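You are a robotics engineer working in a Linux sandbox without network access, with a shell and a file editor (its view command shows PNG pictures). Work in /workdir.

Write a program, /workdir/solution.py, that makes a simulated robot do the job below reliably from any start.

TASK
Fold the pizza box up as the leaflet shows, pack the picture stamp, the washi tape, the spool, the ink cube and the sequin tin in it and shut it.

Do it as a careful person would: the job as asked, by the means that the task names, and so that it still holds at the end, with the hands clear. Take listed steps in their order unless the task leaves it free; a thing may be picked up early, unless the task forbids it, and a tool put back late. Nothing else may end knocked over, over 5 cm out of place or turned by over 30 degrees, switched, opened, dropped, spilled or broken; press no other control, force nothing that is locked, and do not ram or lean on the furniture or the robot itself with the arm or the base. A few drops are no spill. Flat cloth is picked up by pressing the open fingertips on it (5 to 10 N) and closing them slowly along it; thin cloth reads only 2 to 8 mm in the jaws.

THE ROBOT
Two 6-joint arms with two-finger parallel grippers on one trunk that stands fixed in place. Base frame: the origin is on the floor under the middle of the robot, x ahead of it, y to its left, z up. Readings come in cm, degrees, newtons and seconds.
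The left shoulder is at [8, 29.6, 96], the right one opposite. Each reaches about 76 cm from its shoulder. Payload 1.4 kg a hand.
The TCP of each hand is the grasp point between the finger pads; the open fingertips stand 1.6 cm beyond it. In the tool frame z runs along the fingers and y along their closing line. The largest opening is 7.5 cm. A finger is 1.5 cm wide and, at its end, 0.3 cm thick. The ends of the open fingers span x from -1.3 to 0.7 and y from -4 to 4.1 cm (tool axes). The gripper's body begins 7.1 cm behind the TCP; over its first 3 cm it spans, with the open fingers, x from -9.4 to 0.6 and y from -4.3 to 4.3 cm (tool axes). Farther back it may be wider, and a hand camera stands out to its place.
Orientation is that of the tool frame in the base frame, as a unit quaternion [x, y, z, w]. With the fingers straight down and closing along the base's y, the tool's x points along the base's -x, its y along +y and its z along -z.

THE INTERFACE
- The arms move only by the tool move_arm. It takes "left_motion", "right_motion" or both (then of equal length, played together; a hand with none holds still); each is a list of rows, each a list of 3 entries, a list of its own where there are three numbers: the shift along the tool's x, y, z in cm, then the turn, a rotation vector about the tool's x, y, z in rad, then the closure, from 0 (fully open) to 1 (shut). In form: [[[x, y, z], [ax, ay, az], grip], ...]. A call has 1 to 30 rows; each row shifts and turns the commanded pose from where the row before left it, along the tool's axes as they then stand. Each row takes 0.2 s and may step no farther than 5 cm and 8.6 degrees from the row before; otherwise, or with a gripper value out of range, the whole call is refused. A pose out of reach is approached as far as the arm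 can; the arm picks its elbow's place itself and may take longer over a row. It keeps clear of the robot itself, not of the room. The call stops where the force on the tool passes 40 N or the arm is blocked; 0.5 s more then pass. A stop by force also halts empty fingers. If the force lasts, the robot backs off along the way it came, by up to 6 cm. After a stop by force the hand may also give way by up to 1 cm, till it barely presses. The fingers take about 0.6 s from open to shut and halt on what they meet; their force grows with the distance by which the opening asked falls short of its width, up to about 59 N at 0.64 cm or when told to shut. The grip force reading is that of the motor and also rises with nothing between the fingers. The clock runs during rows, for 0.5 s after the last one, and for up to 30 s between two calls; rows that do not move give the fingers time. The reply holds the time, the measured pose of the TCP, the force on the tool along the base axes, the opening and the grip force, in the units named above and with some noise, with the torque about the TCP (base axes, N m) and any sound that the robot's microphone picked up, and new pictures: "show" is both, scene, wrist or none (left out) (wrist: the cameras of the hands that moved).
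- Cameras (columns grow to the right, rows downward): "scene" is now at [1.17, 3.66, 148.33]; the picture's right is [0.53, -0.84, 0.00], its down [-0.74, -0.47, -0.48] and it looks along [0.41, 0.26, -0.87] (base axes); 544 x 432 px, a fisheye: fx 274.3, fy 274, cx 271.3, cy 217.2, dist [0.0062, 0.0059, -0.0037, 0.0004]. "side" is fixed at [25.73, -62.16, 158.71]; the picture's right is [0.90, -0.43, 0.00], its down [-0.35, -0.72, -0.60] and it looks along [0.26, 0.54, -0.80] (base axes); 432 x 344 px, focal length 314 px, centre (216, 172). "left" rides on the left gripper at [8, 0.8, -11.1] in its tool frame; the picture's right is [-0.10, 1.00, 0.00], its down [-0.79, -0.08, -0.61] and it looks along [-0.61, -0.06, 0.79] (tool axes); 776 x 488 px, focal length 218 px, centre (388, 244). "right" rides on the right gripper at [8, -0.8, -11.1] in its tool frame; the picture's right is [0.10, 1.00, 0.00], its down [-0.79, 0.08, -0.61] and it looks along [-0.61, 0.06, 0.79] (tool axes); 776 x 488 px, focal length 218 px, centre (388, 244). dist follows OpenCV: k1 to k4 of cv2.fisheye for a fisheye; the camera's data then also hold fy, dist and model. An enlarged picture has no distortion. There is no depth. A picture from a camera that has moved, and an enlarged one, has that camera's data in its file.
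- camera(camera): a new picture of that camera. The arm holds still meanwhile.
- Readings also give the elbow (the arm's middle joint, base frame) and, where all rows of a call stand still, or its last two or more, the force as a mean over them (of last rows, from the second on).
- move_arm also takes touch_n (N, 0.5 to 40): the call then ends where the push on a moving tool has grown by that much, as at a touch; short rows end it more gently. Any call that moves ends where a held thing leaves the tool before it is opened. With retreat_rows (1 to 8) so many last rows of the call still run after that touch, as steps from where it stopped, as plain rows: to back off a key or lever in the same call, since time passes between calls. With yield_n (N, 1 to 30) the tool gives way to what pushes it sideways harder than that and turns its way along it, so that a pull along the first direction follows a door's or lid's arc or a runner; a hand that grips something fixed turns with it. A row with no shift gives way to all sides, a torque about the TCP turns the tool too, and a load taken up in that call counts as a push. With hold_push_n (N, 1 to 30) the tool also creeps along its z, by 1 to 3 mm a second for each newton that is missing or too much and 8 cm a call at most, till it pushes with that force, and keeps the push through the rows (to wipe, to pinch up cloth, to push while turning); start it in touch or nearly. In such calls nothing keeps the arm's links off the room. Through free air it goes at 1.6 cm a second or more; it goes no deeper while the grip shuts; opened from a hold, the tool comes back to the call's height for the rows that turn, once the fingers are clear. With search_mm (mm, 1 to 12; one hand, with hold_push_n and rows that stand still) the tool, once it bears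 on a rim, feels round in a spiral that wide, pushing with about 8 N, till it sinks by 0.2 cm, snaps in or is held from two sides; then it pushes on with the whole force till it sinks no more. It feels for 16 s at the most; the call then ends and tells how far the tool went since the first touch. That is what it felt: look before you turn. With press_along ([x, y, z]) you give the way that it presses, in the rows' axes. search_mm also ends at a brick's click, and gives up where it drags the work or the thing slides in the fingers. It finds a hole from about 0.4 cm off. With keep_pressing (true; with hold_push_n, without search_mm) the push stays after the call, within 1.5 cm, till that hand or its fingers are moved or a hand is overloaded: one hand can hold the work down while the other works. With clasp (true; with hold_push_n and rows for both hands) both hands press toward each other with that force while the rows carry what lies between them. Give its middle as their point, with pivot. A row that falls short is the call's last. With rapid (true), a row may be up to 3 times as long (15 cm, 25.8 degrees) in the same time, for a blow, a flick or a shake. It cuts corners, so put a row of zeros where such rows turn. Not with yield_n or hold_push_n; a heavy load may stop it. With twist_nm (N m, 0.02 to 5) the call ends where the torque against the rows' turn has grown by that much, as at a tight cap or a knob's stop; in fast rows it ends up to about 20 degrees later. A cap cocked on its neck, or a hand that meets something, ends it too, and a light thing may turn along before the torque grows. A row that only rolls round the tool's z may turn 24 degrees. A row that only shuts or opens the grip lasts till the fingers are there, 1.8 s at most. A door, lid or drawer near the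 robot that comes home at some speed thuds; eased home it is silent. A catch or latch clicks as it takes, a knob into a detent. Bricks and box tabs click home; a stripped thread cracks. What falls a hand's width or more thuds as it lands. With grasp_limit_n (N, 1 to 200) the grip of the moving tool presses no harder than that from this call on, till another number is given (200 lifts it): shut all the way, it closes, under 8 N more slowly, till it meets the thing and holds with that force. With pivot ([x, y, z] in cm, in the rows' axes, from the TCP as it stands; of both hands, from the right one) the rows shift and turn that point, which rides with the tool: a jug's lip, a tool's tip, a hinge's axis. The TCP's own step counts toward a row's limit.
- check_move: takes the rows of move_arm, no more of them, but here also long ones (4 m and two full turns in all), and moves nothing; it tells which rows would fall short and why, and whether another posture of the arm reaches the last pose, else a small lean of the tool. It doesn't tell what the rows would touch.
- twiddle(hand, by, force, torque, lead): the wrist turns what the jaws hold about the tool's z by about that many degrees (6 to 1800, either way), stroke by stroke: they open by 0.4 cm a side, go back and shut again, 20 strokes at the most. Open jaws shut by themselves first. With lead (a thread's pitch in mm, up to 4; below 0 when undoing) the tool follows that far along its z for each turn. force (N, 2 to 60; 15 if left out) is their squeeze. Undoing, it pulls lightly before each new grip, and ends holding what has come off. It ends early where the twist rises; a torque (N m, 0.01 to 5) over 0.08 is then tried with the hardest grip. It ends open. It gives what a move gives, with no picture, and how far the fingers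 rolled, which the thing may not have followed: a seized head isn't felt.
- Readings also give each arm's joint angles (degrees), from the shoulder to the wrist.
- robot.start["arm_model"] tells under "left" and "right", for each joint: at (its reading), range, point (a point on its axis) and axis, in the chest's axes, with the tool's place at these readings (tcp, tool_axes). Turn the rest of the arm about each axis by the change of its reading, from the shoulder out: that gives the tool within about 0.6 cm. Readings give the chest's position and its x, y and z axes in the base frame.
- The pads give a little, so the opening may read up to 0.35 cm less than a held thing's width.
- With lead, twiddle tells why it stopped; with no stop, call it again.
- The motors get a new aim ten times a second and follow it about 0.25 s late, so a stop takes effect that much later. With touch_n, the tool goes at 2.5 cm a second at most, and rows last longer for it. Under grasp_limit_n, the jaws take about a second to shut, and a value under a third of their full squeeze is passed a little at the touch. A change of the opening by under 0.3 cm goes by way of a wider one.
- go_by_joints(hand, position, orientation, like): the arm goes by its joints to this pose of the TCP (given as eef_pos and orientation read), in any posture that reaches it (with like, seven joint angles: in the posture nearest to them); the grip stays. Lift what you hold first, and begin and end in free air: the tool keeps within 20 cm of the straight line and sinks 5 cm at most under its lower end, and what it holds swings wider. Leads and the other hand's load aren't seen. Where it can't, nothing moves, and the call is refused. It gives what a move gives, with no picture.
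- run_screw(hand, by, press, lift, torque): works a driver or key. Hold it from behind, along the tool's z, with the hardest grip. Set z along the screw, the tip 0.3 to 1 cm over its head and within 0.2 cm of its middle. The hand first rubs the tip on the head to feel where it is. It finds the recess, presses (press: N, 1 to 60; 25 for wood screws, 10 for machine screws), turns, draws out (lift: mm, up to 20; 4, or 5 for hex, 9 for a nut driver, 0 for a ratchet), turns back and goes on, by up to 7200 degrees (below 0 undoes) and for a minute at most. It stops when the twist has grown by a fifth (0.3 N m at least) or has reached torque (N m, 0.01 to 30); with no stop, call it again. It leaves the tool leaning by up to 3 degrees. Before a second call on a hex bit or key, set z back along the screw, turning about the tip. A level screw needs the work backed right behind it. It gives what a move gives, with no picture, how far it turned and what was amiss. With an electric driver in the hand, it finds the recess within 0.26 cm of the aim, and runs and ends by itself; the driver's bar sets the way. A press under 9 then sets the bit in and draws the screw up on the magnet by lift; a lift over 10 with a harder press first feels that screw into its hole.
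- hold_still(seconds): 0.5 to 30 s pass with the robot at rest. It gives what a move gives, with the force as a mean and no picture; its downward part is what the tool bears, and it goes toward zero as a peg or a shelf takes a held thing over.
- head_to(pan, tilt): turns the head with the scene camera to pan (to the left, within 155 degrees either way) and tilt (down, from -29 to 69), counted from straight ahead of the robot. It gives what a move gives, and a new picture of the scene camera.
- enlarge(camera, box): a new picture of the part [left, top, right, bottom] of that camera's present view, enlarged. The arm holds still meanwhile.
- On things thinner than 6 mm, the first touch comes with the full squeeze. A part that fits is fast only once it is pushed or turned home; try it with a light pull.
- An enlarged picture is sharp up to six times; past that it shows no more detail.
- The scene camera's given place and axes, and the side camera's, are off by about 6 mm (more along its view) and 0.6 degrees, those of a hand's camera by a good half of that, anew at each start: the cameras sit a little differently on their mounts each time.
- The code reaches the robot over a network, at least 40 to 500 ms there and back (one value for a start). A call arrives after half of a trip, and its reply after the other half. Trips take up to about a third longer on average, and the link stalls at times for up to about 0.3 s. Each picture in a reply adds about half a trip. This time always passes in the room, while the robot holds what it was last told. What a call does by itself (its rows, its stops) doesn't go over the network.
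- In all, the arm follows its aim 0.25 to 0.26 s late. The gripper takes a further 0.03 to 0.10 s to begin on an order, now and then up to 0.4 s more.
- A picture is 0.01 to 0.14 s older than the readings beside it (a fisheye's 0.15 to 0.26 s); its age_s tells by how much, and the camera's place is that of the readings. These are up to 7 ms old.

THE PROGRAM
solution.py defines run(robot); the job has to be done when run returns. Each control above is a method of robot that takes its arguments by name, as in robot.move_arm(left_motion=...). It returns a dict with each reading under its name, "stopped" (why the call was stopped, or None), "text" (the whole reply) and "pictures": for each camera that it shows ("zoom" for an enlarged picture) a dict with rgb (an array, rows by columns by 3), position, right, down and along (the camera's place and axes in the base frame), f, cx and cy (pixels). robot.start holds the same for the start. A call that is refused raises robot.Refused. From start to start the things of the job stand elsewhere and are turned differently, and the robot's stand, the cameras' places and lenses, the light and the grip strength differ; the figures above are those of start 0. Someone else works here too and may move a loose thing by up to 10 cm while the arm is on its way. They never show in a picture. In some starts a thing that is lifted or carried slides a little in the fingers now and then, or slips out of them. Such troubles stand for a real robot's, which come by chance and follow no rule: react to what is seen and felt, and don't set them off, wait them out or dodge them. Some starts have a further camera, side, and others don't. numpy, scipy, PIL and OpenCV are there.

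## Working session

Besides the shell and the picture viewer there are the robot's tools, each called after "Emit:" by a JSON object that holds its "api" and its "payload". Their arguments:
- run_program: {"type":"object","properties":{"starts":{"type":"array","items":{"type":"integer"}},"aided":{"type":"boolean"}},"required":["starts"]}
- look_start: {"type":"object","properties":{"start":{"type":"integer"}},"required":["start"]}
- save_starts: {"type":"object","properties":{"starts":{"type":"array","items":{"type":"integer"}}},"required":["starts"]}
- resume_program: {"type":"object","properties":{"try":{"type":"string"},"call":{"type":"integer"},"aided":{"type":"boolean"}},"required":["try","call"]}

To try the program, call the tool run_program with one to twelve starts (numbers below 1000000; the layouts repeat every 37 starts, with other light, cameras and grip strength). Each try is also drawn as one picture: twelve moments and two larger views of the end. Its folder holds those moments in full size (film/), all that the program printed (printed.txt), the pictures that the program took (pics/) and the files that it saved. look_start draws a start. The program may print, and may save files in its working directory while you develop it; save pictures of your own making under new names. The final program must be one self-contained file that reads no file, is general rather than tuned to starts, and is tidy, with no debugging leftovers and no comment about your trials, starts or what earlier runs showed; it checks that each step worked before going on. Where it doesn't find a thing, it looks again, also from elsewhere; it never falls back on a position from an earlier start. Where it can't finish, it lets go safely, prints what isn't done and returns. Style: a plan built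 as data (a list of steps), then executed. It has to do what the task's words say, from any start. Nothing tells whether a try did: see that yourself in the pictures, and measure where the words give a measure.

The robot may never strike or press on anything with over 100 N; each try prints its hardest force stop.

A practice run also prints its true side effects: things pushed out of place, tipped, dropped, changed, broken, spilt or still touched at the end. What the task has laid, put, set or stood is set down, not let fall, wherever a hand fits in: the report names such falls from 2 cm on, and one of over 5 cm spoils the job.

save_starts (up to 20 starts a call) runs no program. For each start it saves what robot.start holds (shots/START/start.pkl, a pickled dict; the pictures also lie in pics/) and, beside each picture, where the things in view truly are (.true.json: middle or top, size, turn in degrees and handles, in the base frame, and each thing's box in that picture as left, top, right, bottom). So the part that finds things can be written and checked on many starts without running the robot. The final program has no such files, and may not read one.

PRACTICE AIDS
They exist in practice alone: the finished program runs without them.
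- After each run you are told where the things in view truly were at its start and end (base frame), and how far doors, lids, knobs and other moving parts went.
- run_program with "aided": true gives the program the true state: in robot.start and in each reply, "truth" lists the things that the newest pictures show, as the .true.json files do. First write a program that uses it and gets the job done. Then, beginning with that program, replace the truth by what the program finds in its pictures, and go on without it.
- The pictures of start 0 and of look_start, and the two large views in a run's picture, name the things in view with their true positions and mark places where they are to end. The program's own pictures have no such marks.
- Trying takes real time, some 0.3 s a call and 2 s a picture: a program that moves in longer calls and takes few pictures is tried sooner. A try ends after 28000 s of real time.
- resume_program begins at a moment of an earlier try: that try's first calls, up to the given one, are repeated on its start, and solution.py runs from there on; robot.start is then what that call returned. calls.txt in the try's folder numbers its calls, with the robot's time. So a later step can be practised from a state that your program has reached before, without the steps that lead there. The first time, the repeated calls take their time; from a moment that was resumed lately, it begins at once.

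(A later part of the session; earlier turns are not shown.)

```bash
cd /workdir && cat src/g_pack.py && cat src/g_find.py
```

```text
# Packing.


def rim(good, foot, yaw):
    """Points around the top of a thing."""
    length, width, height = good.size
    ways = np.array([toward(angle) for angle in range(0, 360, 15)])
    if good.symmetry:
        ways /= abs(ways).max(1, keepdims=True)
    return foot + (ways * (length / 2, width / 2, 0)) @ spin(-Z * yaw) + height * Z


class Pack(Task):
    """Picks a thing up from above, carries it over the wall and sets it down at its place in the box."""

    attempts = 7

    def __init__(self, good):
        self.good, self.name = good, good.name
        self.job = None

    def prepare(self, job):
        self.job = job
        self.seek()

    def done(self, job):
        return self.name in job.packed

    def spot(self, pic, near, reach):
        found = find_good(pic, self.good, near, reach, self.job.ground)
        if found:
            self.job.goods[self.name] = found
        return found

    def seek(self):
        """Finds the thing with the head camera: where it was, on the board, in the box or between the two."""
        job = self.job
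        board, box = vec(*job.room.board[:2], TABLE), job.box.point(0, 0)
        for near in (*job.goods.get(self.name, ())[:1], board, box, (board + box) / 2):
            if self.spot(job.close_up(near), near, 22):
                return
        arm = job.body.left
        for near in (board, box):
            job.go(arm, arm.pointing(near))
            if self.spot(job.picture(arm), near, 22):
                return
        raise Trouble(f"the {self.name} is not to be seen")

    def width(self, yaw):
        return self.good.size[yaw % 180 == 90]

    @staticmethod
    def grip(foot, yaw, lean, width, rise=0.0):
        tip = foot + toward(yaw) * (sin(lean) - 0.5) + Z * (0.35 + 0.6 * sin(lean) + rise)
        return tip, hand_turn(yaw, lean, yaw), width

    def pick_turn(self, arm, key):
        """The hand's best yaw and lean to take the thing so that it can be set down in a way; None if there are none."""
        job = self.job
        foot, lies = job.goods[self.name]
        others = [rim(good, *job.goods[good.name]) for good in GOODS if good is not self.good]
        points, options = np.vstack([raised_edges(job.box), *others]), []
        for yaw, tilt in product(lies + key[0] - 90 + np.arange(0, 360, min(180, self.good.symmetry) or 15), (0, 6, 12)):
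            poses = [self.grip(foot, yaw, min(43, key[1] + tilt), self.width(key[0]) + 1.5, rise) for rise in (0, 7.5)]
            margin = min(map(arm.margin, poses))
            if margin > 0:
                cost = 0.05 * abs(wrap(yaw - arm.bearing(foot))) + 0.7 * tilt + 2 * clashes(points, poses[0])
                options.append((min(margin, 8) - cost, yaw, min(43, key[1] + tilt)))
        return max(options)[1:] if options else None

    def neighbours(self):
        """The rims of the things that are packed already, for a box at the origin."""
        return [rim(good, vec(*self.job.packed[good.name], TABLE + CARD), 90) for good in GOODS
                if good.name in self.job.packed]

    def slot(self):
        """The thing's place in the box, moved a little where a neighbour has come to lie too near."""
        def merit(slot):
            own = rim(self.good, vec(*slot, 0), 90)[:, None, :2]
            gaps = [np.linalg.norm(own - other[:, :2], axis=-1).min() for other in self.neighbours()]
            return min([1.0, *gaps]) - 0.3 * np.linalg.norm(slot - self.good.slot)
        return max((self.good.slot + vec(0, shift) for shift in np.linspace(-0.6, 0.6, 7)), key=merit)

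    def ways(self, box):
        points, slot, ways = np.vstack([raised_edges(box), *self.neighbours()]), box.point(*self.slot(), CARD), []
        for key in product(range(0, 360, 90 if self.good.symmetry else 30), (5, 18, 26, 32)):
            poses = [self.grip(slot, *key, self.width(key[0]) + 0.9, rise) for rise in (8, 4, 0)]
            if not any(clashes(points, pose) for pose in poses):
                arms = [arm.name for arm in self.job.body.arms if self.pick_turn(arm, key)]
                ways.append(Way(key, poses, 0.2 * abs(key[1] - 18) + 3 * abs(cos(key[0])), None, arms))
        return ways

    def approach(self, job, arm, way, rest):
        job.park(job.other(arm))

    def pick(self, arm, key):
        """Follows the thing until it lies still under the hand, and lifts it. Tells whether it is held."""
        job, move = self.job, self.job.body.move
        for _ in range(5):
            foot, turn = job.goods[self.name][0], self.pick_turn(arm, key)
            if not turn:
                return False
            job.go(arm, self.grip(foot, *turn, WIDEST, 7))
            if not self.spot(job.picture(arm), foot, 14):
                self.seek()
            elif np.linalg.norm(job.goods[self.name][0] - foot) < 1.5 and self.pick_turn(arm, key):
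                break
        else:
            return False
        (foot, lies), (yaw, lean) = job.goods[self.name], turn
        if self.good.symmetry:
            yaw += (lies - yaw + 45) % 90 - 45
        opening = self.width(key[0]) + (1.2 if job.in_box(foot) else 2.4)
        down = move(arm, *(self.grip(foot, yaw, lean, opening, rise) for rise in (4, 0, 0)), pace=1)
        if down:
            move(arm, *[self.grip(foot, yaw, lean, 0)] * 8, grasp_limit_n=16)
        held = down and self.holds(arm, key)
        move(arm, *(self.grip(foot, yaw, lean, 0 if held else opening, rise) for rise in (0, 0, 0, 7.5)), pace=1.5)
        return held

    def holds(self, arm, key):
        return abs(arm.width - self.width(key[0]) + 0.1) < 0.5

    def attempt(self, job, arm, key):
        def at_slot(width, rise):
            return self.grip(job.box.point(*slot, CARD), job.box["yaw"] + key[0], key[1], width, rise)

        if not (self.pick(arm, key) and self.holds(arm, key)):
            return
        slot = self.slot()
        job.go(arm, at_slot(0, 8))
        job.expect({}, 0.5, 1)
        job.look(arm)
        job.go(arm, at_slot(0, 7))
        if self.holds(arm, key):
            move, opening = job.body.move, arm.width + 1
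            move(arm, at_slot(0, 1), at_slot(0, 0.4), *[at_slot(0, 0)] * 3, pace=1)
            move(arm, *[at_slot(opening, 0)] * 5, at_slot(opening, 8), pace=1.2)
            job.goods[self.name] = (job.box.point(*slot, CARD), job.box["yaw"] + 90)

    def check(self, job, arm, way):
        for aside in (0, 50, -50):
            job.go(arm, arm.pointing(job.goods[self.name][0], aside))
            if job.in_box(job.goods[self.name][0]):
                job.look(arm)
            if self.spot(job.picture(arm), job.goods[self.name][0], 10):
                break
        else:
            self.seek()
        place = job.box.local(job.goods[self.name][0])[:2]
        if np.linalg.norm(place - self.slot()) < 1.2:
            job.packed[self.name] = place
        if len(job.packed) == len(GOODS):
            job.room.goods_height = 1.3


# Finding things on the table.


def from_above(pic, low, high, height, step):
    """A grid of points at a height, and the logarithms of the colours that the picture shows there."""
    x, y = np.mgrid[low[0]:high[0]:step, low[1]:high[1]:step]
    points = np.stack([x, y, np.full_like(x, height)], -1)
    return points, np.log(sample(pic["rgb"], project(pic, points)).astype(np.float32) + 10)


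def best_cover(points, layers, reach, yaws, merit=sum):
    """The place where shapes cover most; layers pairs each map of gains with a shape's weight at given points."""
    step = points[1, 0, 0] - points[0, 0, 0]
    offsets = np.moveaxis(np.indices((2 * int(reach / step) + 1,) * 2) - int(reach / step), 0, -1) * step
    found = []
    for yaw in yaws:
        local = offsets @ spin(Z * yaw)[:2, :2]
        score = merit([cv2.filter2D(gain.astype(np.float32), -1, shape(local).astype(np.float32),
                                    borderType=cv2.BORDER_CONSTANT) for gain, shape in layers])
        found.append((float(score.max()), *points.reshape(-1, 3)[score.argmax(), :2], yaw))
    return max(found)[0], vec(*max(found)[1:])


def find_layout(pic):
    """The flat blank and the room around it, from the head camera; None if they do not show."""
    step = 0.5
    points, logs = from_above(pic, (10, -80), (90, 70), TABLE, step)
    x, y = points[..., 0], points[..., 1]
    warmth, light = logs[..., 0] - logs[..., 2], logs[..., 1]
    middle = (x > 38) & (x < 62) & (abs(y) < 35)
    plain = np.median(logs[middle & (warmth < np.percentile(warmth[middle], 25))], 0)
    warmth, light = warmth - plain[0] + plain[2], light - plain[1]
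    warmth *= 0.55 / np.clip(np.percentile(warmth[middle], 90), 0.2, 0.6)
    grey = (abs(warmth) < 0.2) & (light > -0.45)
    near = x[np.argmax(np.convolve(grey[:, abs(y[0] + 5) < 40].mean(1) > 0.15, np.ones(16), "valid") == 16), 0]
    left = y[0, grey[(x[:, 0] > near) & (x[:, 0] < near + 45)].mean(0) > 0.35].max(initial=0)
    dark = cv2.dilate(((light < -0.6) & (warmth < 0.25)).astype(np.uint8), np.ones((5, 5))) > 0
    known = (x > near) & ~dark
    gain = np.where(y < left, np.clip((warmth - 0.3) / 0.12, -1, 1), -1) * known

    def blank(xy, margin=0.05):
        return np.any([inside(outline, xy, margin) for *_, outline in PANELS.values()], 0)

    area, place = best_cover(points, [(gain, blank)], 36, range(0, 360, 3))
    taken = blank((points[..., :2] - place[:2]) @ spin(Z * place[2])[:2, :2], 2.0)
    gain = np.where(grey | (y > left) | taken & (gain > 0) | (x < near), -1, 1) * ~dark
    board_area, board = best_cover(points, [(gain, lambda xy: (abs(xy) < BOARD / 2).all(-1))], 16, range(0, 180, 3))
    if area * step ** 2 < 650 or board_area * step ** 2 < 220:
        return None
    room = Room(near, near + 35, board)
    busy = cv2.morphologyEx(logs, cv2.MORPH_GRADIENT, np.ones((3, 3))).max(-1) > 0.35
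    behind = busy & ~taken & (room.off_board(points) > 3) & (x > near + 26) & (y > -35) & (y < 25)
    room.far = min(room.far, np.sort(np.r_[x[behind], [np.inf] * 20])[15])
    return flat_box(*place), room


def disc(radius):
    return lambda xy: np.linalg.norm(xy, axis=-1) < radius


def ring(inner, outer):
    return lambda xy: disc(outer)(xy) & ~disc(inner)(xy)


def bar(length, width, y=0.0):
    return lambda xy: (abs(xy - (0, y)) < (length / 2, width / 2)).all(-1)


def frame(inner, outer):
    return lambda xy: bar(outer, outer)(xy) & ~bar(inner, inner)(xy)


# A thing to pack: its size, the turn after which it looks the same (0 if round), its place in the box, the least
# likeness to know it by, and its marks: a colour, a depth below the top, a shape, and a weight for or against it.
Good = namedtuple("Good", "name size symmetry slot least marks")

GOODS = [
    Good("ink cube", (3.4, 3.4, 2.0), 90, (-2.7, -4.8), 0.2,
         [("teal", 0, bar(3.4, 3.4), 1), ("teal", 0, frame(3.4, 4.4), -0.7), ("teal", 0, ring(4, 5), -6)]),
    Good("spool", (3.8, 3.8, 3.0), 0, (-2.8, -0.3), 0.17,
         [("wood", 0, ring(0.5, 1.9), 1.5), ("red", 0, disc(1.9), -3), ("red", 2, disc(1.7), 0.3),
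          ("shade", 0, disc(0.3), 0.7), ("shade", 0, ring(0.45, 0.9), -0.5), ("pink", 0, disc(4), -4)]),
    Good("washi tape", (4.2, 4.2, 1.8), 0, (-2.7, 4.6), 0.2,
         [("pink", 0, ring(1.4, 2.1), 0.8), ("pink", 0, disc(1.3), -1), ("pink", 0, ring(2.2, 2.8), -0.7)]),
    Good("sequin tin", (4.4, 4.4, 2.2), 0, (3.0, -3.0), 0.33,
         [("yellow", 0, disc(1.85), 1), ("yellow", 0, ring(1.9, 2.4), -2), ("yellow", 0, ring(2.5, 4.5), -3),
          ("teal", 0, ring(1.9, 2.6), -6)]),
    Good("picture stamp", (5.0, 3.6, 2.2), 360, (3.0, 3.0), 0.2,
         [("green", 0, bar(3.6, 0.4, 0.12), 0.5), ("green", 0, bar(5.4, 2.4), -1),
          ("salmon", 0, bar(3.6, 0.4, -0.48), 0.5), ("salmon", 0, bar(5.4, 2.4), -1)]),
]


def colours(logs):
    """How much of each colour (0 to 1) shows at each point, measured against the brown of the card nearby."""
    tints = np.stack([logs[..., 0] - logs[..., 1], logs[..., 1] - logs[..., 2], logs[..., 1]], -1)
    usual = vec(0.25, 0.33, np.median(logs[..., 1]))
    brown = (abs(tints - usual)[..., :2] < 0.18).all(-1)
    red, yellow, light = np.moveaxis(tints - np.median(np.vstack([tints[brown], [usual] * 200]), 0), -1, 0)
    signs = {"teal": [-4 * red - 1.8, 3 * light + 3], "pink": [7 * red, -7 * yellow - 1.3, 4 * light + 2.4],
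             "yellow": [6 * yellow - 0.8, 7 * red + 2.8, 4 * light + 1.6], "green": [-5 * red, 5 * yellow],
             "salmon": [7 * red, -7 * yellow], "red": [5 * red - 1, -3 * light - 1.5], "shade": [0.4 - 1.2 * light],
             "wood": [2 - 9 * abs(red), 2 - 8 * abs(yellow), 4 * light + 3]}
    return {name: np.min(values, 0).clip(0, 1) for name, values in signs.items()}


def find_good(pic, good, near, reach, ground):
    """The foot and yaw of a thing within reach of a point; None if it does not show. ground(point) is a height."""
    def share(shape):
        return lambda xy: shape(xy) / shape(xy).sum()

    def merit(shares):
        return np.prod([part.clip(0) ** weight if weight > 0 else np.exp(weight * part)
                        for part, (*_, weight) in zip(shares, good.marks)], 0)

    place, yaws = vec(*near[:2], 0), np.arange(0, good.symmetry or 1, 10)
    for step, window in ((0.16, reach), (0.07, 1.0)):
        top = ground(place * (1, 1, 0)) + good.size[2]
        maps = {depth: from_above(pic, place - window - 5, place + window + 5, top - depth, step)
                for _, depth, *_ in good.marks}
        shown = {depth: colours(logs) for depth, (_, logs) in maps.items()}
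        layers = [(shown[depth][colour], share(shape)) for colour, depth, shape, _ in good.marks]
        score, place = best_cover(maps[0][0], layers, 5, yaws, merit)
        yaws = place[2] + (np.arange(-8, 9, 2) if good.symmetry else yaws)
    return (vec(*place[:2], top - good.size[2]), place[2]) if score > good.least else None
```

```bash
cd /workdir && cat src/a_geom.py src/b_model.py src/d_arm.py
```

```text
import re
from collections import namedtuple
from itertools import product

import cv2
import numpy as np
from scipy.spatial.transform import Rotation

# Geometry. Lengths are in cm, angles in degrees.

X, Y, Z = np.eye(3)
DOWN = np.diag([-1.0, 1.0, -1.0])
TABLE = 74.0
CARD = 0.28
BOARD = np.array([15.0, 27.0])
BOARD_TOP = TABLE + 0.8


def vec(*numbers):
    return np.array(numbers, float)


def sin(angle):
    return np.sin(np.radians(angle))


def cos(angle):
    return np.cos(np.radians(angle))


def wrap(angle):
    return (angle + 180) % 360 - 180


def heading(v):
    return float(np.degrees(np.arctan2(v[1], v[0])))


def toward(angle):
    return vec(cos(angle), sin(angle), 0)


def unit(v):
    return v / (np.linalg.norm(v, axis=-1, keepdims=True) + 1e-12)


def spin(turn):
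    """Rotation matrix of a rotation vector given in degrees."""
    return cv2.Rodrigues(np.radians(np.asarray(turn, float)))[0]


def unspin(matrix):
    return np.degrees(Rotation.from_matrix(matrix).as_rotvec())


def project(pic, points):
    d = np.asarray(points, float) - pic["position"]
    x, y, z = d @ pic["right"], d @ pic["down"], d @ pic["along"]
    if pic.get("model") == "fisheye":
        r = np.hypot(x, y) + 1e-9
        t = np.arctan2(r, z)
        s = t * (1 + sum(k * t ** (2 * i + 2) for i, k in enumerate(pic["dist"]))) / r
        return np.stack([pic["cx"] + pic["f"] * x * s, pic["cy"] + pic["fy"] * y * s], -1)
    z = np.maximum(z, 1e-3)
    return np.stack([pic["cx"] + pic["f"] * x / z, pic["cy"] + pic["f"] * y / z], -1)


def ray(pic, u, v):
    return unit(pic["along"] + (pic["right"] * (u - pic["cx"]) + pic["down"] * (v - pic["cy"])) / pic["f"])


def sample(image, uv):
    uv = np.clip(uv, -1e4, 1e4).astype(np.float32)
    return cv2.remap(image, uv[..., 0], uv[..., 1], cv2.INTER_LINEAR)


def shifted(pic, about, error):
    """The picture with its camera shifted by error[:3] and turned about a point by error[3:]."""
    turn = spin(error[3:])
    out = dict(pic, position=about + error[:3] + turn @ (pic["position"] - about))
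    out.update({axis: turn @ pic[axis] for axis in ("right", "down", "along")})
    return out


# The box. In its own frame the origin is under the middle of the floor and y points to the lid.


def mirrored(half):
    return half + [(-x, y) for x, y in reversed(half)]


def cut_blank():
    """Each panel as name: (parent, a point of its crease, direction away from it, outline)."""
    panels = {
        "floor": (None, (0, 0), (0, 1), mirrored([(8.15, -8.65), (8.15, 8.67)])),
        "front": ("floor", (0, -8.65), (0, -1), mirrored([(8.22, -13.78), (8.22, -8.65)])),
        "top": ("front", (0, -13.78), (0, -1), mirrored([(7.85, -14.44), (7.85, -13.78)])),
        "inner": ("top", (0, -14.44), (0, -1), mirrored([(7.55, -19.35), (7.85, -14.44)])),
        "back": ("floor", (0, 8.67), (0, 1), mirrored([(8.17, 8.67), (8.17, 13.78)])),
        "lid": ("back", (0, 13.78), (0, 1), mirrored([(7.69, 13.78), (7.69, 30.07)])),
        "flap": ("lid", (0, 30.07), (0, 1), mirrored([(7.15, 30.07), (6.0, 34.25)])),
    }
    right = {
        "side": ("floor", (8.15, 0), (1, 0), [(8.15, -8.31), (13.28, -8.31), (13.28, 8.31), (8.15, 8.31)]),
        "front ear": ("side", (10.8, -8.31), (0, -1),
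                      [(8.55, -14.25), (12.12, -14.25), (13.08, -12.4), (13.08, -8.31), (8.55, -8.31)]),
        "back ear": ("side", (10.8, 8.31), (0, 1),
                     [(8.55, 8.31), (13.08, 8.31), (13.08, 12.25), (12.12, 14.15), (8.55, 14.15)]),
        "wing": ("lid", (7.69, 23.4), (1, 0),
                 [(7.69, 14.45), (8.5, 14.65), (9.5, 15.35), (10.6, 16.6), (11.97, 19.1), (11.97, 27.75),
                  (7.69, 29.3)]),
    }
    for prefix, s in (("right ", 1), ("left ", -1)):
        for name, (parent, at, out, outline) in right.items():
            panels[prefix + name] = (prefix + parent if parent in right else parent, (s * at[0], at[1]),
                                     (s * out[0], out[1]), [(s * x, y) for x, y in outline[::s]])
    return {name: (parent, vec(*at, CARD / 2), vec(*out, 0), np.array(outline))
            for name, (parent, at, out, outline) in panels.items()}


PANELS = cut_blank()
TAB = 0.3
NAMES = list(PANELS)
CREASES = NAMES[1:]
MIDDLES = np.array([(*outline.mean(0), CARD / 2) for *_, outline in PANELS.values()])


def hanging_on(creases):
    """The numbers of the panels that move with any of these creases."""
    found = []
    for name in NAMES:
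        if name in creases or PANELS[name][0] in found:
            found.append(name)
    return [NAMES.index(name) for name in found]


def inside(outline, xy, margin=0.0):
    along = unit(np.roll(outline, -1, 0) - outline)
    outward = np.c_[along[:, 1], -along[:, 0]]
    return (xy @ outward.T - (outline * outward).sum(1) < margin).all(-1)


def edge_marks():
    """Points along all edges: place, outward direction, panel, and the panel beyond it or -1."""
    marks = []
    for i, name in enumerate(NAMES):
        outline = PANELS[name][3]
        edges = list(zip(outline, np.roll(outline, -1, 0)))
        if name == "floor":
            for x in (-6.35, 2.7):
                slot = np.array([(x, -8.28), (x, -7.78), (x + 3.65, -7.78), (x + 3.65, -8.28)])
                edges += list(zip(slot, np.roll(slot, -1, 0)))
        for a, b in edges:
            count = max(1, int(np.linalg.norm(b - a) / 0.6))
            out = unit(vec(b[1] - a[1], a[0] - b[0]))
            for t in (np.arange(count) + 0.5) / count:
                p = a + t * (b - a)
                if name == "inner" and out[1] < -0.9 and 2.9 < abs(p[0]) < 6.2:
                    p += TAB * out
                beyond = [j for j, n in enumerate(NAMES) if j != i and inside(PANELS[n][3], p + 0.1 * out)]
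                marks.append((vec(*p, CARD / 2), vec(*out, 0), i, beyond[0] if beyond else -1))
    return [np.array(column) for column in zip(*marks)]


MARK_AT, MARK_OUT, MARK_PANEL, MARK_BEYOND = edge_marks()


class Box(dict):
    """The box's place (x, y, yaw) and the angle of each crease."""

    def but(self, changes):
        return Box({**self, **changes})

    def frames(self):
        """For each panel, the turn and shift that take its points from the flat blank to the room."""
        frames = {"floor": (spin(Z * self["yaw"]), vec(self["x"], self["y"], TABLE))}
        for name in CREASES:
            parent, at, out, _ = PANELS[name]
            turn, shift = frames[parent]
            fold = spin(vec(out[1], -out[0], 0) * self[name])
            frames[name] = (turn @ fold, shift + turn @ (at - fold @ at))
        return frames

    def point(self, x, y, z=0.0, panel="floor"):
        turn, shift = self.frames()[panel]
        return turn @ vec(x, y, z) + shift

    def way(self, x, y, z=0.0, panel="floor"):
        return self.frames()[panel][0] @ vec(x, y, z)

    def local(self, point):
        turn, shift = self.frames()["floor"]
        return (point - shift) @ turn

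    def carry(self, flat, panels):
        turns, shifts = (np.array(column)[panels] for column in zip(*self.frames().values()))
        return np.einsum("nij,nj->ni", turns, flat) + shifts

    def crossings(self, eye, points, margin=0.0):
        """How far beyond each point the ray from the eye meets each panel; nan where it misses."""
        rays = points - eye
        found = []
        for name, (turn, shift) in self.frames().items():
            e, d = (eye - shift) @ turn, rays @ turn
            t = (CARD / 2 - e[2]) / (d[:, 2] + 1e-12)
            hit = inside(PANELS[name][3], e[:2] + t[:, None] * d[:, :2], margin) & (t > 0)
            found.append(np.where(hit, (t - 1) * np.linalg.norm(rays, axis=1), np.nan))
        return np.array(found).T


def flat_box(x, y, yaw):
    return Box(x=x, y=y, yaw=yaw, **{name: 0.0 for name in CREASES})


# The arms. A pose is that of the point midway between the fingertips.

TIP = vec(0, 0, 1.6)
CAMERA = vec(8.5, 0, -13)
WIDEST = 7.5
JOINTS = [0, 1, 3, 4, 5, 6]
STIFFNESS = vec(250, 280, 300, 20, 17, 12)  # N m per radian


class Trouble(Exception):
    """A step could not be done."""


class Blocked(Trouble):
    """An arm could not get to its place."""


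class Stopped(Exception):
    """A move was stopped, and the attempt has to be broken off."""


def hand_turn(yaw, lean=0.0, lean_to=0.0):
    """Fingers down and the hand's back facing yaw, then leant so that the tips lead toward lean_to."""
    return spin(np.cross(toward(lean_to), Z) * lean) @ spin(Z * yaw) @ DOWN


class Arm:
    """One arm: its kinematics, its last command, and how far it truly lies from its readings."""

    def __init__(self, name, start):
        model = start["arm_model"][name]
        self.name = name
        self.zero, self.range, self.axes = (np.array(model[k])[JOINTS] for k in ("at", "range", "axis"))
        self.pivots = np.array(model["point"])[JOINTS] + start["chest position"]
        self.zero_turn = Rotation.from_matrix(np.array(model["tool_axes"]).T).as_matrix()
        self.zero_tip = np.array(model["tcp"]) + start["chest position"] + self.zero_turn @ TIP
        wrist = self.pivots[5] + self.axes[5] * ((self.pivots[4] - self.pivots[5]) @ self.axes[5])
        self.wrist = (wrist - self.zero_tip) @ self.zero_turn
        self.links = np.diff(np.vstack([self.pivots[:4], wrist]) @ (toward(self.bearing(wrist)) + 1j * Z))
        self.zero_posture = self.posture(self.zero_tip, self.zero_turn)
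        self.signs = np.sign(wrap(self.posture(*self.forward(self.zero + 1)[:2]) - self.zero_posture))
        self.error, self.errors, self.mount = np.zeros(6), [], None
        self.read(start)
        self.command = (self.tip, self.turn, self.width)

    def read(self, reply):
        self.turn = Rotation.from_quat(reply[self.name + "_orientation"]).as_matrix()
        self.tip = reply[self.name + "_eef_pos"] + self.turn @ TIP
        self.width = reply[self.name + "_width"]
        self.squeeze = reply[self.name + "_grasp_force"]
        self.force = np.array(reply[self.name + "_contact_force"])
        self.joints = np.array(reply[self.name + "_joint angles"])[JOINTS]

    def true(self, tip, turn):
        return tip + self.error[:3], spin(self.error[3:]) @ turn

    def as_read(self, tip, turn):
        return tip - self.error[:3], spin(-self.error[3:]) @ turn

    def bearing(self, point):
        return heading(point - self.pivots[0])

    def forward(self, joints):
        turn, shift, pivots, axes = np.eye(3), np.zeros(3), [], []
        for pivot, axis, change in zip(self.pivots, self.axes, joints - self.zero):
            pivots.append(turn @ pivot + shift)
            axes.append(turn @ axis)
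            step = spin(axes[-1] * change)
            turn, shift = step @ turn, step @ (shift - pivots[-1]) + pivots[-1]
        return turn @ self.zero_tip + shift, turn @ self.zero_turn, np.array(pivots), np.array(axes)

    def posture(self, tip, turn):
        """The six angles that the links make at given poses; nan where these are out of reach."""
        wrist = tip + turn @ self.wrist - self.pivots[0]
        out = unit(wrist * (1, 1, 0))
        across, fingers = np.cross(Z, out), turn[..., 2]
        hand = np.angle((fingers * out).sum(-1) + 1j * fingers[..., 2])
        shoulder, upper, fore, last = self.links
        span = (wrist * out).sum(-1) + 1j * wrist[..., 2] - shoulder - abs(last) * np.exp(1j * hand)
        bend = (abs(span) ** 2 - abs(upper) ** 2 - abs(fore) ** 2) / (2 * abs(upper * fore))
        elbow = -np.arccos(np.where(abs(bend) < 1, bend, np.nan))
        rise = np.angle(span / (abs(upper) + abs(fore) * np.exp(1j * np.nan_to_num(elbow))))
        axle = np.cross(fingers, across)
        roll = np.arctan2((axle * turn[..., 1]).sum(-1), (axle * turn[..., 0]).sum(-1))
        return np.degrees(np.stack([np.arctan2(out[..., 1], out[..., 0]), rise, elbow, hand - rise - elbow,
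                                    np.arcsin((fingers * across).sum(-1).clip(-1, 1)), roll], -1))

    def solve(self, tip, turn):
        """Joint angles for poses, and their least distance from a limit (below 0: out of reach)."""
        middle = self.range.mean(1)
        joints = middle + wrap(self.zero + self.signs * (self.posture(tip, turn) - self.zero_posture) - middle)
        margin = (self.range[:, 1] - middle - abs(joints - middle) - (0, 0, 27, 0, 0, 0)).min(-1)
        from_trunk = np.minimum((tip + turn @ self.wrist)[..., 0] - 23, (tip + turn @ CAMERA)[..., 0] - 19)
        return joints, np.nan_to_num(np.minimum(margin, 8 * from_trunk), nan=-60.0)

    def margin(self, pose):
        return self.solve(*self.as_read(*pose[:2]))[1]

    def forearm(self, tip, turn):
        """Three points along the forearm at given poses."""
        bearing, rise, elbow = np.exp(1j * np.radians(np.moveaxis(self.posture(tip, turn), -1, 0)[:3, ..., None]))
        shoulder, upper, fore, _ = self.links
        side = shoulder + rise * (abs(upper) + abs(fore) * elbow * vec(0.33, 0.66, 1))
        return self.pivots[0] + np.stack([side.real * bearing.real, side.real * bearing.imag, side.imag], -1)

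    def raised(self, pose, height):
        """The pose lifted to at least this height, leant outward as far as the wrist needs for that."""
        tip = pose[0] + Z * max(0, height - pose[0][2])
        turns = [spin(np.cross(toward(self.bearing(tip)), Z) * lean) @ pose[1] for lean in range(0, 50, 7)]
        return tip, next((turn for turn in turns if self.margin((tip, turn)) > 1), pose[1]), pose[2]

    def pointing(self, point, aside=0.0):
        """A pose from which the hand's camera has a clear view of a point on the table."""
        bearing = self.bearing(point)
        turns = [hand_turn(bearing + aside, lean, bearing) for lean in range(0, 61, 10)]
        poses = [(point - distance * turn[:, 2] + 4 * Z, turn, WIDEST) for distance in range(8, 45, 6) for turn in turns]
        return max(poses, key=lambda pose: min(4, self.solve(*pose[:2])[1]))

    def pressing(self, pose, force, point=None):
        """The pose to command so that the soft arm rests at the given one, pushing at a point."""
        tip, turn, width = pose
        joints, margin = self.solve(tip, turn)
        _, _, pivots, axes = self.forward(joints if margin > -20 else self.joints)
        give = np.cross(axes, (tip if point is None else point) - pivots) @ force / 100 / STIFFNESS
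        return tip + give @ np.cross(axes, tip - pivots), spin(np.degrees(give @ axes)) @ turn, width

    def view(self, pic):
        return dict(pic, position=pic["position"] + self.turn @ self.mount)


def find_mount(arm, pics):
    """How far the hand's camera sits from its given place, from where the open fingertips stay dark in all pictures."""
    pic = pics[-1]
    grey = np.max([cv2.GaussianBlur(one["rgb"].max(2), (0, 0), 1.2) for one in pics], 0)
    scale = pic["f"] / 14.6
    corners = [arm.tip + arm.turn @ vec(0.55, y, -0.05) for y in (-3.92, 3.92)]
    rays = []
    for corner in corners:
        u, v = project(pic, corner)
        left, top = max(0, int(u - 1.2 * scale)), max(0, int(v - 1.2 * scale))
        patch = grey[top:int(v + 1.6 * scale), left:int(u + 1.2 * scale)]
        dark = patch < (np.percentile(patch, 3) + np.percentile(patch, 65)) / 2
        _, labels, stats, _ = cv2.connectedComponentsWithStats(
            cv2.morphologyEx(dark.astype(np.uint8), cv2.MORPH_OPEN, np.ones((5, 5))))
        if len(stats) < 2:
            return None
        rows, columns = np.nonzero(labels == 1 + stats[1:, 4].argmax())
        rays.append(ray(pic, left + columns[rows < rows.min() + 0.08 * scale].mean(), top + rows.min() - 1))
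    depths = np.linalg.lstsq(np.c_[-rays[0], rays[1]], corners[1] - corners[0], rcond=None)[0]
    eyes = [corner - depth * r for corner, depth, r in zip(corners, depths, rays)]
    mount = arm.turn.T @ (np.mean(eyes, 0) - pic["position"])
    return mount if np.linalg.norm(eyes[0] - eyes[1]) < 0.2 and np.linalg.norm(mount) < 1.5 else None


class Body:
    """The robot's moves, in true poses."""

    def __init__(self, robot):
        self.robot = robot
        self.left, self.right = self.arms = [Arm(name, robot.start) for name in ("left", "right")]
        self.reply = robot.start
        self.clicks = self.stops = 0

    def note(self, reply):
        self.reply = reply
        self.clicks += str(reply.get("heard")).count("click")
        for arm in self.arms:
            arm.read(reply)

    def move_both(self, paths, pace=3.0, swing=8.0, **options):
        """Moves arms through their lists of (tip, turn, opening), pace cm and swing degrees to a row."""
        rows, passed = {arm: [] for arm in paths}, {arm: [] for arm in paths}
        for poses in zip(*paths.values()):
            goals = {arm: (*arm.as_read(tip, turn), width) for arm, (tip, turn, width) in zip(paths, poses)}
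            legs = {arm: (goal[0] - arm.command[0], unspin(arm.command[1].T @ goal[1])) for arm, goal in goals.items()}
            count = int(max(max(np.linalg.norm(s) / pace, np.linalg.norm(t) / swing) for s, t in legs.values())) + 1
            for arm, (shift, turning) in legs.items():
                tip, turn, width = arm.command
                step = spin(turning / count)
                for opening in np.linspace(width, goals[arm][2], count + 1)[1:]:
                    rows[arm].append([(turn.T @ shift / count + TIP - step @ TIP).tolist(),
                                      np.radians(turning / count).tolist(),
                                      float(np.clip(1 - opening / WIDEST, 0, 1))])
                    tip, turn = tip + shift / count, turn @ step
                    passed[arm].append((*arm.true(tip, turn), opening))
                arm.command = goals[arm]
        for first in range(0, max(map(len, rows.values())), 30):
            self.note(self.robot.move_arm(
                **{arm.name + "_motion": rows[arm][first:first + 30] for arm in rows}, **options))
            if self.reply["stopped"] or "out of reach" in self.reply["text"]:
                for arm in rows:
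                    arm.command = (arm.tip, arm.turn, arm.command[2])
                slipped = re.search(r"row (\d+).*held thing", self.reply["stopped"] or "")
                if slipped:
                    rest = {arm: poses[min(first + int(slipped[1]), len(poses) - 1):] for arm, poses in passed.items()}
                    for arm in rows:
                        arm.command = (arm.tip, arm.turn, rest[arm][0][2])
                    return self.move_both(rest, **options)
                self.stops += 1
                if "other arm" in (self.reply["stopped"] or ""):
                    raise Blocked("the arms are in each other's way")
                return False
        return True

    def move(self, arm, *poses, **options):
        return self.move_both({arm: poses}, **options)

    def back_off(self, arm, width, height=5):
        """Opens the jaws where the hand has been stopped, and lifts it."""
        tip, turn = arm.true(arm.tip, arm.turn)
        self.move(arm, *[(tip + 0.4 * Z, turn, width)] * 3, (tip + height * Z, turn, width), pace=1)

    def wait(self, seconds):
        self.note(self.robot.hold_still(seconds=seconds))

    def hold_down(self, arm, force):
        """Has an arm press straight down from where it is, and go on so until it is moved."""
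        tip, turn, width = arm.command
        self.move(arm, *[(*arm.true(tip, turn), width)] * 10, hold_push_n=force, press_along=(-turn[2]).tolist(),
                  keep_pressing=True)
        arm.command = (arm.tip, arm.turn, width)

    def bear_down(self, arm, poses, force):
        """Presses at one pose after the other, until the push is felt."""
        for pose in poses:
            if not self.move(arm, arm.pressing(pose, force), pace=0.4) or arm.force[2] > -0.9 * force[2]:
                break

    def travel(self, arm, pose, height=TABLE + 9):
        """Goes up to a safe height, over by the joints' own way, and down to the pose."""
        here = (*arm.true(*arm.command[:2]), arm.command[2])
        rise, drop = arm.raised(here, height), arm.raised(pose, height)
        (first, ok), (last, _) = (arm.solve(*arm.as_read(*end[:2])) for end in (rise, drop))
        first = first if ok > -5 else arm.joints
        way = []
        for share in np.linspace(0, 1, int(np.nan_to_num(np.abs(last - first).max()) / 24) + 2)[1:-1]:
            way.append(arm.raised((*arm.true(*arm.forward(first + share * (last - first))[:2]), pose[2]), height))
        arrived = self.move(arm, rise, *way, drop, pose, pace=4.5)
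        if np.linalg.norm(arm.tip - arm.command[0]) > 0.6 or np.linalg.norm(unspin(arm.turn.T @ arm.command[1])) > 2:
            arm.command = (arm.tip, arm.turn, arm.command[2])
            arrived = self.move(arm, pose)
        return arrived
```

```bash
cd /workdir && cat src/e_reach.py
```

```text
# What can be reached, and where the box has to stand for it.

HAND_CORNERS = np.array([(x, s * y, -h) for x, y, h in ((0, 0.5, 0), (-9.7, 5, 8.2), (0.6, 6, 7.5), (10, 3, 12),
                                                        (-4.5, 4, 22)) for s in (1, -1)], float)

HAND_BALLS = np.array([(8, 0, -13.5, 3.8), (-4.6, 0, -18, 7.6), (-6, 0, -25, 7), (0, 0, -2.5, 3.8), (-3, 0, -7, 4.6),
                       *((x, y, -10.2, 3.7) for x in (-7, -1.8) for y in (-2, 2))])

# One way to do a task: its settings, its poses for a box at the origin, the ways in which the other hand may
# steady the box meanwhile (None if it need not), and the arms that may take it.
Way = namedtuple("Way", "key poses cost rests arms", defaults=[None, ("left", "right")])


def hand_gap(poses, other):
    """The least gap between a hand at any of the poses and the other hand."""
    balls = np.array([tip + HAND_BALLS[:, :3] @ turn.T for tip, turn, _ in (other, *poses)])
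    radii = HAND_BALLS[:, 3]
    return (np.linalg.norm(balls[1:, :, None] - balls[0], axis=-1) - radii[:, None] - radii).min()


def clashes(points, pose, margin=0.0):
    """How many of the points lie in the hand."""
    tip, turn, width = pose
    x, y, z = ((points - tip) @ turn).T
    y, h = abs(y), -z
    beyond_pad = y - width / 2
    finger = [h, 8.7 - h, x + 0.9 + 0.87 * h, 0.9 - x, beyond_pad, 0.6 + 0.27 * h - beyond_pad]
    palm = [h - 8, 21 - h, x + 10, 1.5 - x, 5.2 - y]
    camera = [h - 11.3, 17 - h, x, 10.7 - x, 3.5 - y]
    return int(np.any([np.min(part, 0) > -margin for part in (finger, palm, camera)], 0).sum())


def raised_edges(box, *but):
    points = box.carry(MARK_AT, MARK_PANEL)
    return points[(points[:, 2] > TABLE + 1) & ~np.isin(MARK_PANEL, [NAMES.index(name) for name in but])]


def place_of(box):
    return vec(box["x"], box["y"], box["yaw"])


def placed(box, place):
    return box.but(dict(zip(("x", "y", "yaw"), place)))


def spread(places, points):
    """The turn of each place, and the points as they lie for a box at each place."""
    turns = Rotation.from_rotvec(np.radians(places[:, 2:]) * Z).as_matrix()
    return turns, points @ turns.transpose(0, 2, 1) + (places * (1, 1, 0))[:, None]


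def carried(places, poses):
    """The tips and turns of the poses for a box at each place."""
    spins, tips = spread(places, np.array([pose[0] for pose in poses]))
    return tips, spins[:, None] @ np.array([pose[1] for pose in poses])


def forearm_gap(places, poses_by_arm):
    """For each place of the box, the least gap between either forearm and the other arm."""
    balls = []
    for arm, poses in poses_by_arm.items():
        tips, turns = carried(places, poses)
        hand = tips[..., None, :] + HAND_BALLS[:3, :3] @ turns.swapaxes(-1, -2)
        balls.append(np.concatenate([arm.forearm(tips, turns), hand], -2))
    radii = np.r_[5, 5, 5, HAND_BALLS[:3, 3]]
    gaps = np.linalg.norm(balls[0][..., None, :] - balls[1][..., None, :, :], axis=-1) - radii[:, None] - radii
    gaps[..., 3:, 3:] = np.inf
    return np.nan_to_num(gaps.min((1, 2, 3)))


class Room:
    """The free strip of the table, from its near edge to what stands behind, and the goods board in it."""

    def __init__(self, near, far, board):
        self.near, self.far, self.board = near, far, board
        self.goods_height, self.barred, self.slack = 4, set(), 0

    def off_board(self, points):
        x, y, yaw = self.board
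        return (abs(((points - (x, y, 0)) @ spin(Z * yaw))[..., :2]) - BOARD / 2).max(-1)

    def bare(self, points):
        """Whether nothing but the table and the box can show at these points."""
        return (points[..., 0] > self.near + 2) & (self.off_board(points) > 2)

    def box_room(self, box, places):
        """The least clearance of the box at each place, from the table's edge too."""
        corners = np.vstack([np.c_[PANELS[name][3], np.zeros(len(PANELS[name][3]))] @ turn.T + shift
                             for name, (turn, shift) in box.frames().items()])
        _, points = spread(places, np.vstack([(0, 0, 0), (0, 6, 0), corners, box.carry(MARK_AT, MARK_PANEL)[::8]]))
        x, y, height = np.moveaxis(points - TABLE * Z, -1, 0)
        from_goods = np.maximum(self.off_board(points) + 1.3 * (height > 2.5), height - self.goods_height)
        return np.min([x[:, :2].min(1) - self.near - 5, self.far - x.max(1), x.min(1) - 15, 68 - abs(y).max(1),
                       from_goods.min(1)], 0)

    def reach(self, arm, poses, places):
        """For each place of the box, the margin in degrees with which the arm can take all the poses.

        A fingertip on the card needs the table under it; one beside the card only has to miss the table's edge.
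        """
        tips, turns, widths = (np.array(column) for column in zip(*poses))
        at, turned = carried(places, poses)
        margin = arm.solve(*arm.as_read(at, turned))[1].min(1)
        good = margin > -self.slack
        if good.any():
            hands = HAND_CORNERS * np.where(HAND_CORNERS[:, 2:] == 0, widths[:, None, None] + 0.5, 1)
            corners = (tips[:, None] + hands @ turns.transpose(0, 2, 1)).reshape(-1, 3)
            height = corners[:, 2] - TABLE
            points = spread(places[good], corners)[1]
            from_goods = np.maximum(self.off_board(points), height - self.goods_height)
            room = np.minimum(self.far + 0.3 * height - points[..., 0], from_goods)
            from_edge = points[..., 0] - self.near
            on_table = np.select([height < 0.1, height < 1], [abs(from_edge + 0.4) - 1.4, from_edge - 1.8], np.inf)
            margin[good] = np.min([margin[good], 8 * room.min(1), 8 * on_table.min(1)], 0)
        return margin + self.slack

    def options(self, arms, ways, places, to_beat=0.0):
        """Yields each arm, way and rest of the other hand, with its margin at each place, less a share of its cost."""
        known = {}
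        for (arm, other), way in product((arms, arms[::-1]), ways):
            if arm.name not in way.arms:
                continue
            margin = self.reach(arm, way.poses, places) - way.cost / 3
            if way.rests is None and (arm, way.key, None) not in self.barred:
                yield margin, arm, way, None
            for rest in way.rests if way.rests and (margin > 0).any() else ():
                if (other, rest.key) not in known:
                    known[other, rest.key] = self.reach(other, rest.poses, places) - rest.cost / 3
                between = heading(way.poses[0][0] - rest.poses[0][0]) + places[:, 2]
                uncrossed = (95 - abs(wrap(between - heading(arm.pivots[0] - other.pivots[0])))) / 3
                both = np.min([margin, known[other, rest.key], uncrossed], 0)
                good = both > np.maximum(0, to_beat)
                if good.any() and (arm, way.key, rest.key) not in self.barred:
                    gap = forearm_gap(places[good], {arm: way.poses, other: rest.poses[1:2]})
                    both[good] = np.minimum(both[good], 3 * (gap - 2.5))
                    yield both, arm, way, rest

    def best_reach(self, arms, ways, places):
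        best = np.full(len(places), -60.0)
        for margin, *_ in self.options(arms, ways, places, best):
            np.maximum(best, margin, out=best)
        return best

    def choose(self, arms, ways, place, resting=None):
        """The arm, way and rest that suit best where the box stands; None if none will do."""
        def effort(arm, way):
            if resting and resting[:2] == (arm, way.key):
                return -3
            spins, tips = spread(place[None], way.poses[0][0][None])
            journey = abs(arm.solve(tips[0, 0], spins[0] @ way.poses[0][1])[0] - arm.joints).sum()
            return 0.7 * way.cost + np.nan_to_num(journey) ** 0.5 / 2

        scored = [(min(margin[0], 9) - effort(arm, way) - (effort(arms[arm is arms[0]], rest) if rest else 0),
                   arm, way, rest) for margin, arm, way, rest in self.options(arms, ways, place[None]) if margin[0] > 0]
        return max(scored, key=lambda option: option[0])[1:] if scored else None

    def drawing(self, arm, box, poses):
        """The best straight row of places, from where the box stands, at which the arm takes one pose after the other."""
        moves = np.array(list(product(range(-20, 21, 2), range(-24, 25, 2), range(-48, 49, 6))), float)
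        rows = place_of(box) + np.linspace(0, 1, len(poses))[:, None, None] * moves
        origin = placed(box, (0, 0, 0))
        margin = np.min([np.minimum(self.reach(arm, [pose], places), 3 * self.box_room(origin, places))
                         for pose, places in zip(poses[2:], rows[2:])], 0)
        return rows[:, np.argmax(np.minimum(margin, 8) - 0.1 * np.linalg.norm(moves * (1, 1, 0.4), axis=1))]

    def better_place(self, arms, box, wanted, needed, later):
        """A place that suits one of the wanted lists of ways, and many others; with the arm and hold to get there."""
        here, origin = place_of(box), placed(box, (0, 0, 0))
        moves = np.array(list(product(range(-22, 23, 2), range(-36, 37, 3), range(-110, 111, 10))), float)
        moves = moves[self.box_room(origin, here + moves) > 0]
        if len(moves) < 200:
            moves = np.vstack([moves + between for between in product((0, 1), (0, 1.5), (0, 5))])
        moves = moves[self.box_room(origin, here + moves) > 1.5]
        if needed:
            moves = moves[self.best_reach(arms, needed, here + moves) > 4]
        margins = np.array([self.best_reach(arms, ways, here + moves) for ways in wanted])
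        suited = margins.max(0) > np.clip(margins.max(initial=0) - 2, 0.5, 3)
        moves, margins = moves[suited], margins[:, suited]
        if not len(moves):
            return None
        worth = margins.max(0).clip(0, 12) + margins.clip(0, 9).sum(0)
        worth -= 0.15 * np.hypot(*moves[:, :2].T) + 0.08 * abs(moves[:, 2])
        served = margins.min(0) > 3
        for ways in later:
            worth += served * 0.6 * self.best_reach(arms, ways, here + moves).clip(0, 9)
        shares = np.linspace(0, 1, 5)
        least = min(0.5, self.box_room(origin, here[None])[0] - 0.5)
        free = np.all([self.box_room(origin, here + share * moves) > least for share in np.linspace(0, 1, 9)], 0)
        order = np.argsort(-worth[free])[:400]
        order = np.union1d(order, np.flatnonzero(moves[free, 2] == 0))
        moves, worth = moves[free][order], worth[free][order]
        options = []
        for way, arm in product(holds(origin) if len(moves) else [], arms):
            if self.reach(arm, way.poses, here[None])[0] > 2:
                margin = np.min([self.reach(arm, way.poses, here + share * moves) for share in shares], 0)
                able = (margin > 2) & ((way.key[0] != "press") | (moves[:, 2] == 0))
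                total = np.where(able, worth + 0.3 * margin.clip(0, 10) - 0.3 * way.cost, -np.inf)
                if able.any():
                    options.append((total.max(), arm, way, here + moves[total.argmax()]))
        return max(options, key=lambda option: option[0])[1:] if options else None


class Pinch:
    """Poses of a hand whose jaws close across a crease that lies on the table.

    Places are given outward from the crease and up from the card; a roll lifts the outer finger.
    """

    def __init__(self, box, name, station, flip, pitch, roll):
        _, at, out, _ = PANELS[name]
        self.roll = roll
        self.out = box.way(*out)
        self.along = np.cross(Z, self.out)
        self.crease = box.point(at[0], at[1], CARD + 0.6 * abs(sin(pitch))) + self.along * station
        self.upright = hand_turn(heading(self.out) + 90 * flip) @ spin(-Y * pitch)

    def inner(self, x, z, roll=0.0, width=WIDEST):
        """The pose with the inner fingertip at this place."""
        turn = spin(-self.along * roll)
        tip = self.crease + self.out * x + Z * (z + 0.3 * max(0, sin(roll))) + turn @ self.out * width / 2
        return tip, turn @ self.upright, width

    def outer(self, x, z, roll=0.0, width=WIDEST):
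        return self.inner(x - width * cos(roll), z - width * sin(roll), roll, width)

    def middle(self, x, z, roll=0.0, width=WIDEST):
        return self.inner(x - width / 2 * cos(roll), z - width / 2 * sin(roll), roll, width)

    def place(self, point):
        return (point - self.crease) @ self.out, point[2] - TABLE - CARD


def pinch_ways(box, name, stations, poses, but, pitches=(0, 15, 28), rolls=(0,)):
    """The ways to work across a crease; poses(pinch) are those that count, and the panels in but may be touched."""
    edges, ways = raised_edges(box, *but), []
    for key in product(stations, (1, -1), pitches, rolls):
        taken = poses(Pinch(box, name, *key))
        cost = 0.5 * abs(key[0]) + 0.1 * (key[2] + abs(key[3]))
        ways.append(Way(key, taken, cost + max(clashes(edges, pose) for pose in taken)))
    return ways


def presses(box, spots, width=5.0, leans=(0, 22, 36), changes=()):
    """The ways to press a flat panel to the table, clear of the panels through all changes. Poses: over it, on it."""
    edges, ways = np.vstack([raised_edges(box.but(change)) for change in ({}, *changes)]), []
    for (x, y), yaw, lean in product(spots, range(0, 360, 30), leans):
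        poses = [(box.point(x, y, z + 0.6 * sin(lean)), hand_turn(yaw, lean, yaw), width) for z in (7, CARD)]
        if not clashes(edges, poses[1], 0.7):
            ways.append(Way(("press", x, y, yaw, lean), poses, 0.1 * lean + 0.2 * abs(x)))
    return ways


def clamps(box, pitches):
    """The ways to hold the box by an upright wall. Poses: over it, on it."""
    ways = []
    for name in ("right side", "left side", "front"):
        angle, middle = box[name], 0.33 * (name == "front")
        if 70 < angle < 100 and (name != "front" or box["top"] > 85):
            def poses(pinch):
                return [pinch.middle(r * cos(angle) - middle, r * sin(angle), angle - 90, 3.4) for r in (7.5, 3.2)]
            ways += [way._replace(key=(name, *way.key))
                     for way in pinch_ways(box, name, (-3, 0, 3), poses, (name, "top", "inner"), pitches)]
    return ways


def steadied(ways, rests, until=None):
    """The ways, each with those rests of the other hand that keep clear of its poses, up to the given one."""
    return [way._replace(rests=[rest for rest in rests if hand_gap(way.poses[:until], rest.poses[1]) > 1])
            for way in ways]


def holds(box):
    """The ways to move the box: to press on a flat panel and slide it, or to carry it by a wall."""
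    slides = presses(box, ((0, 0), (0, 22), (5, 0), (-5, 0)), 2.0, (0, 25)) if box["top"] < 45 else []
    return [way._replace(cost=way.cost + 6) for way in slides] + clamps(box, (0, 25))
```

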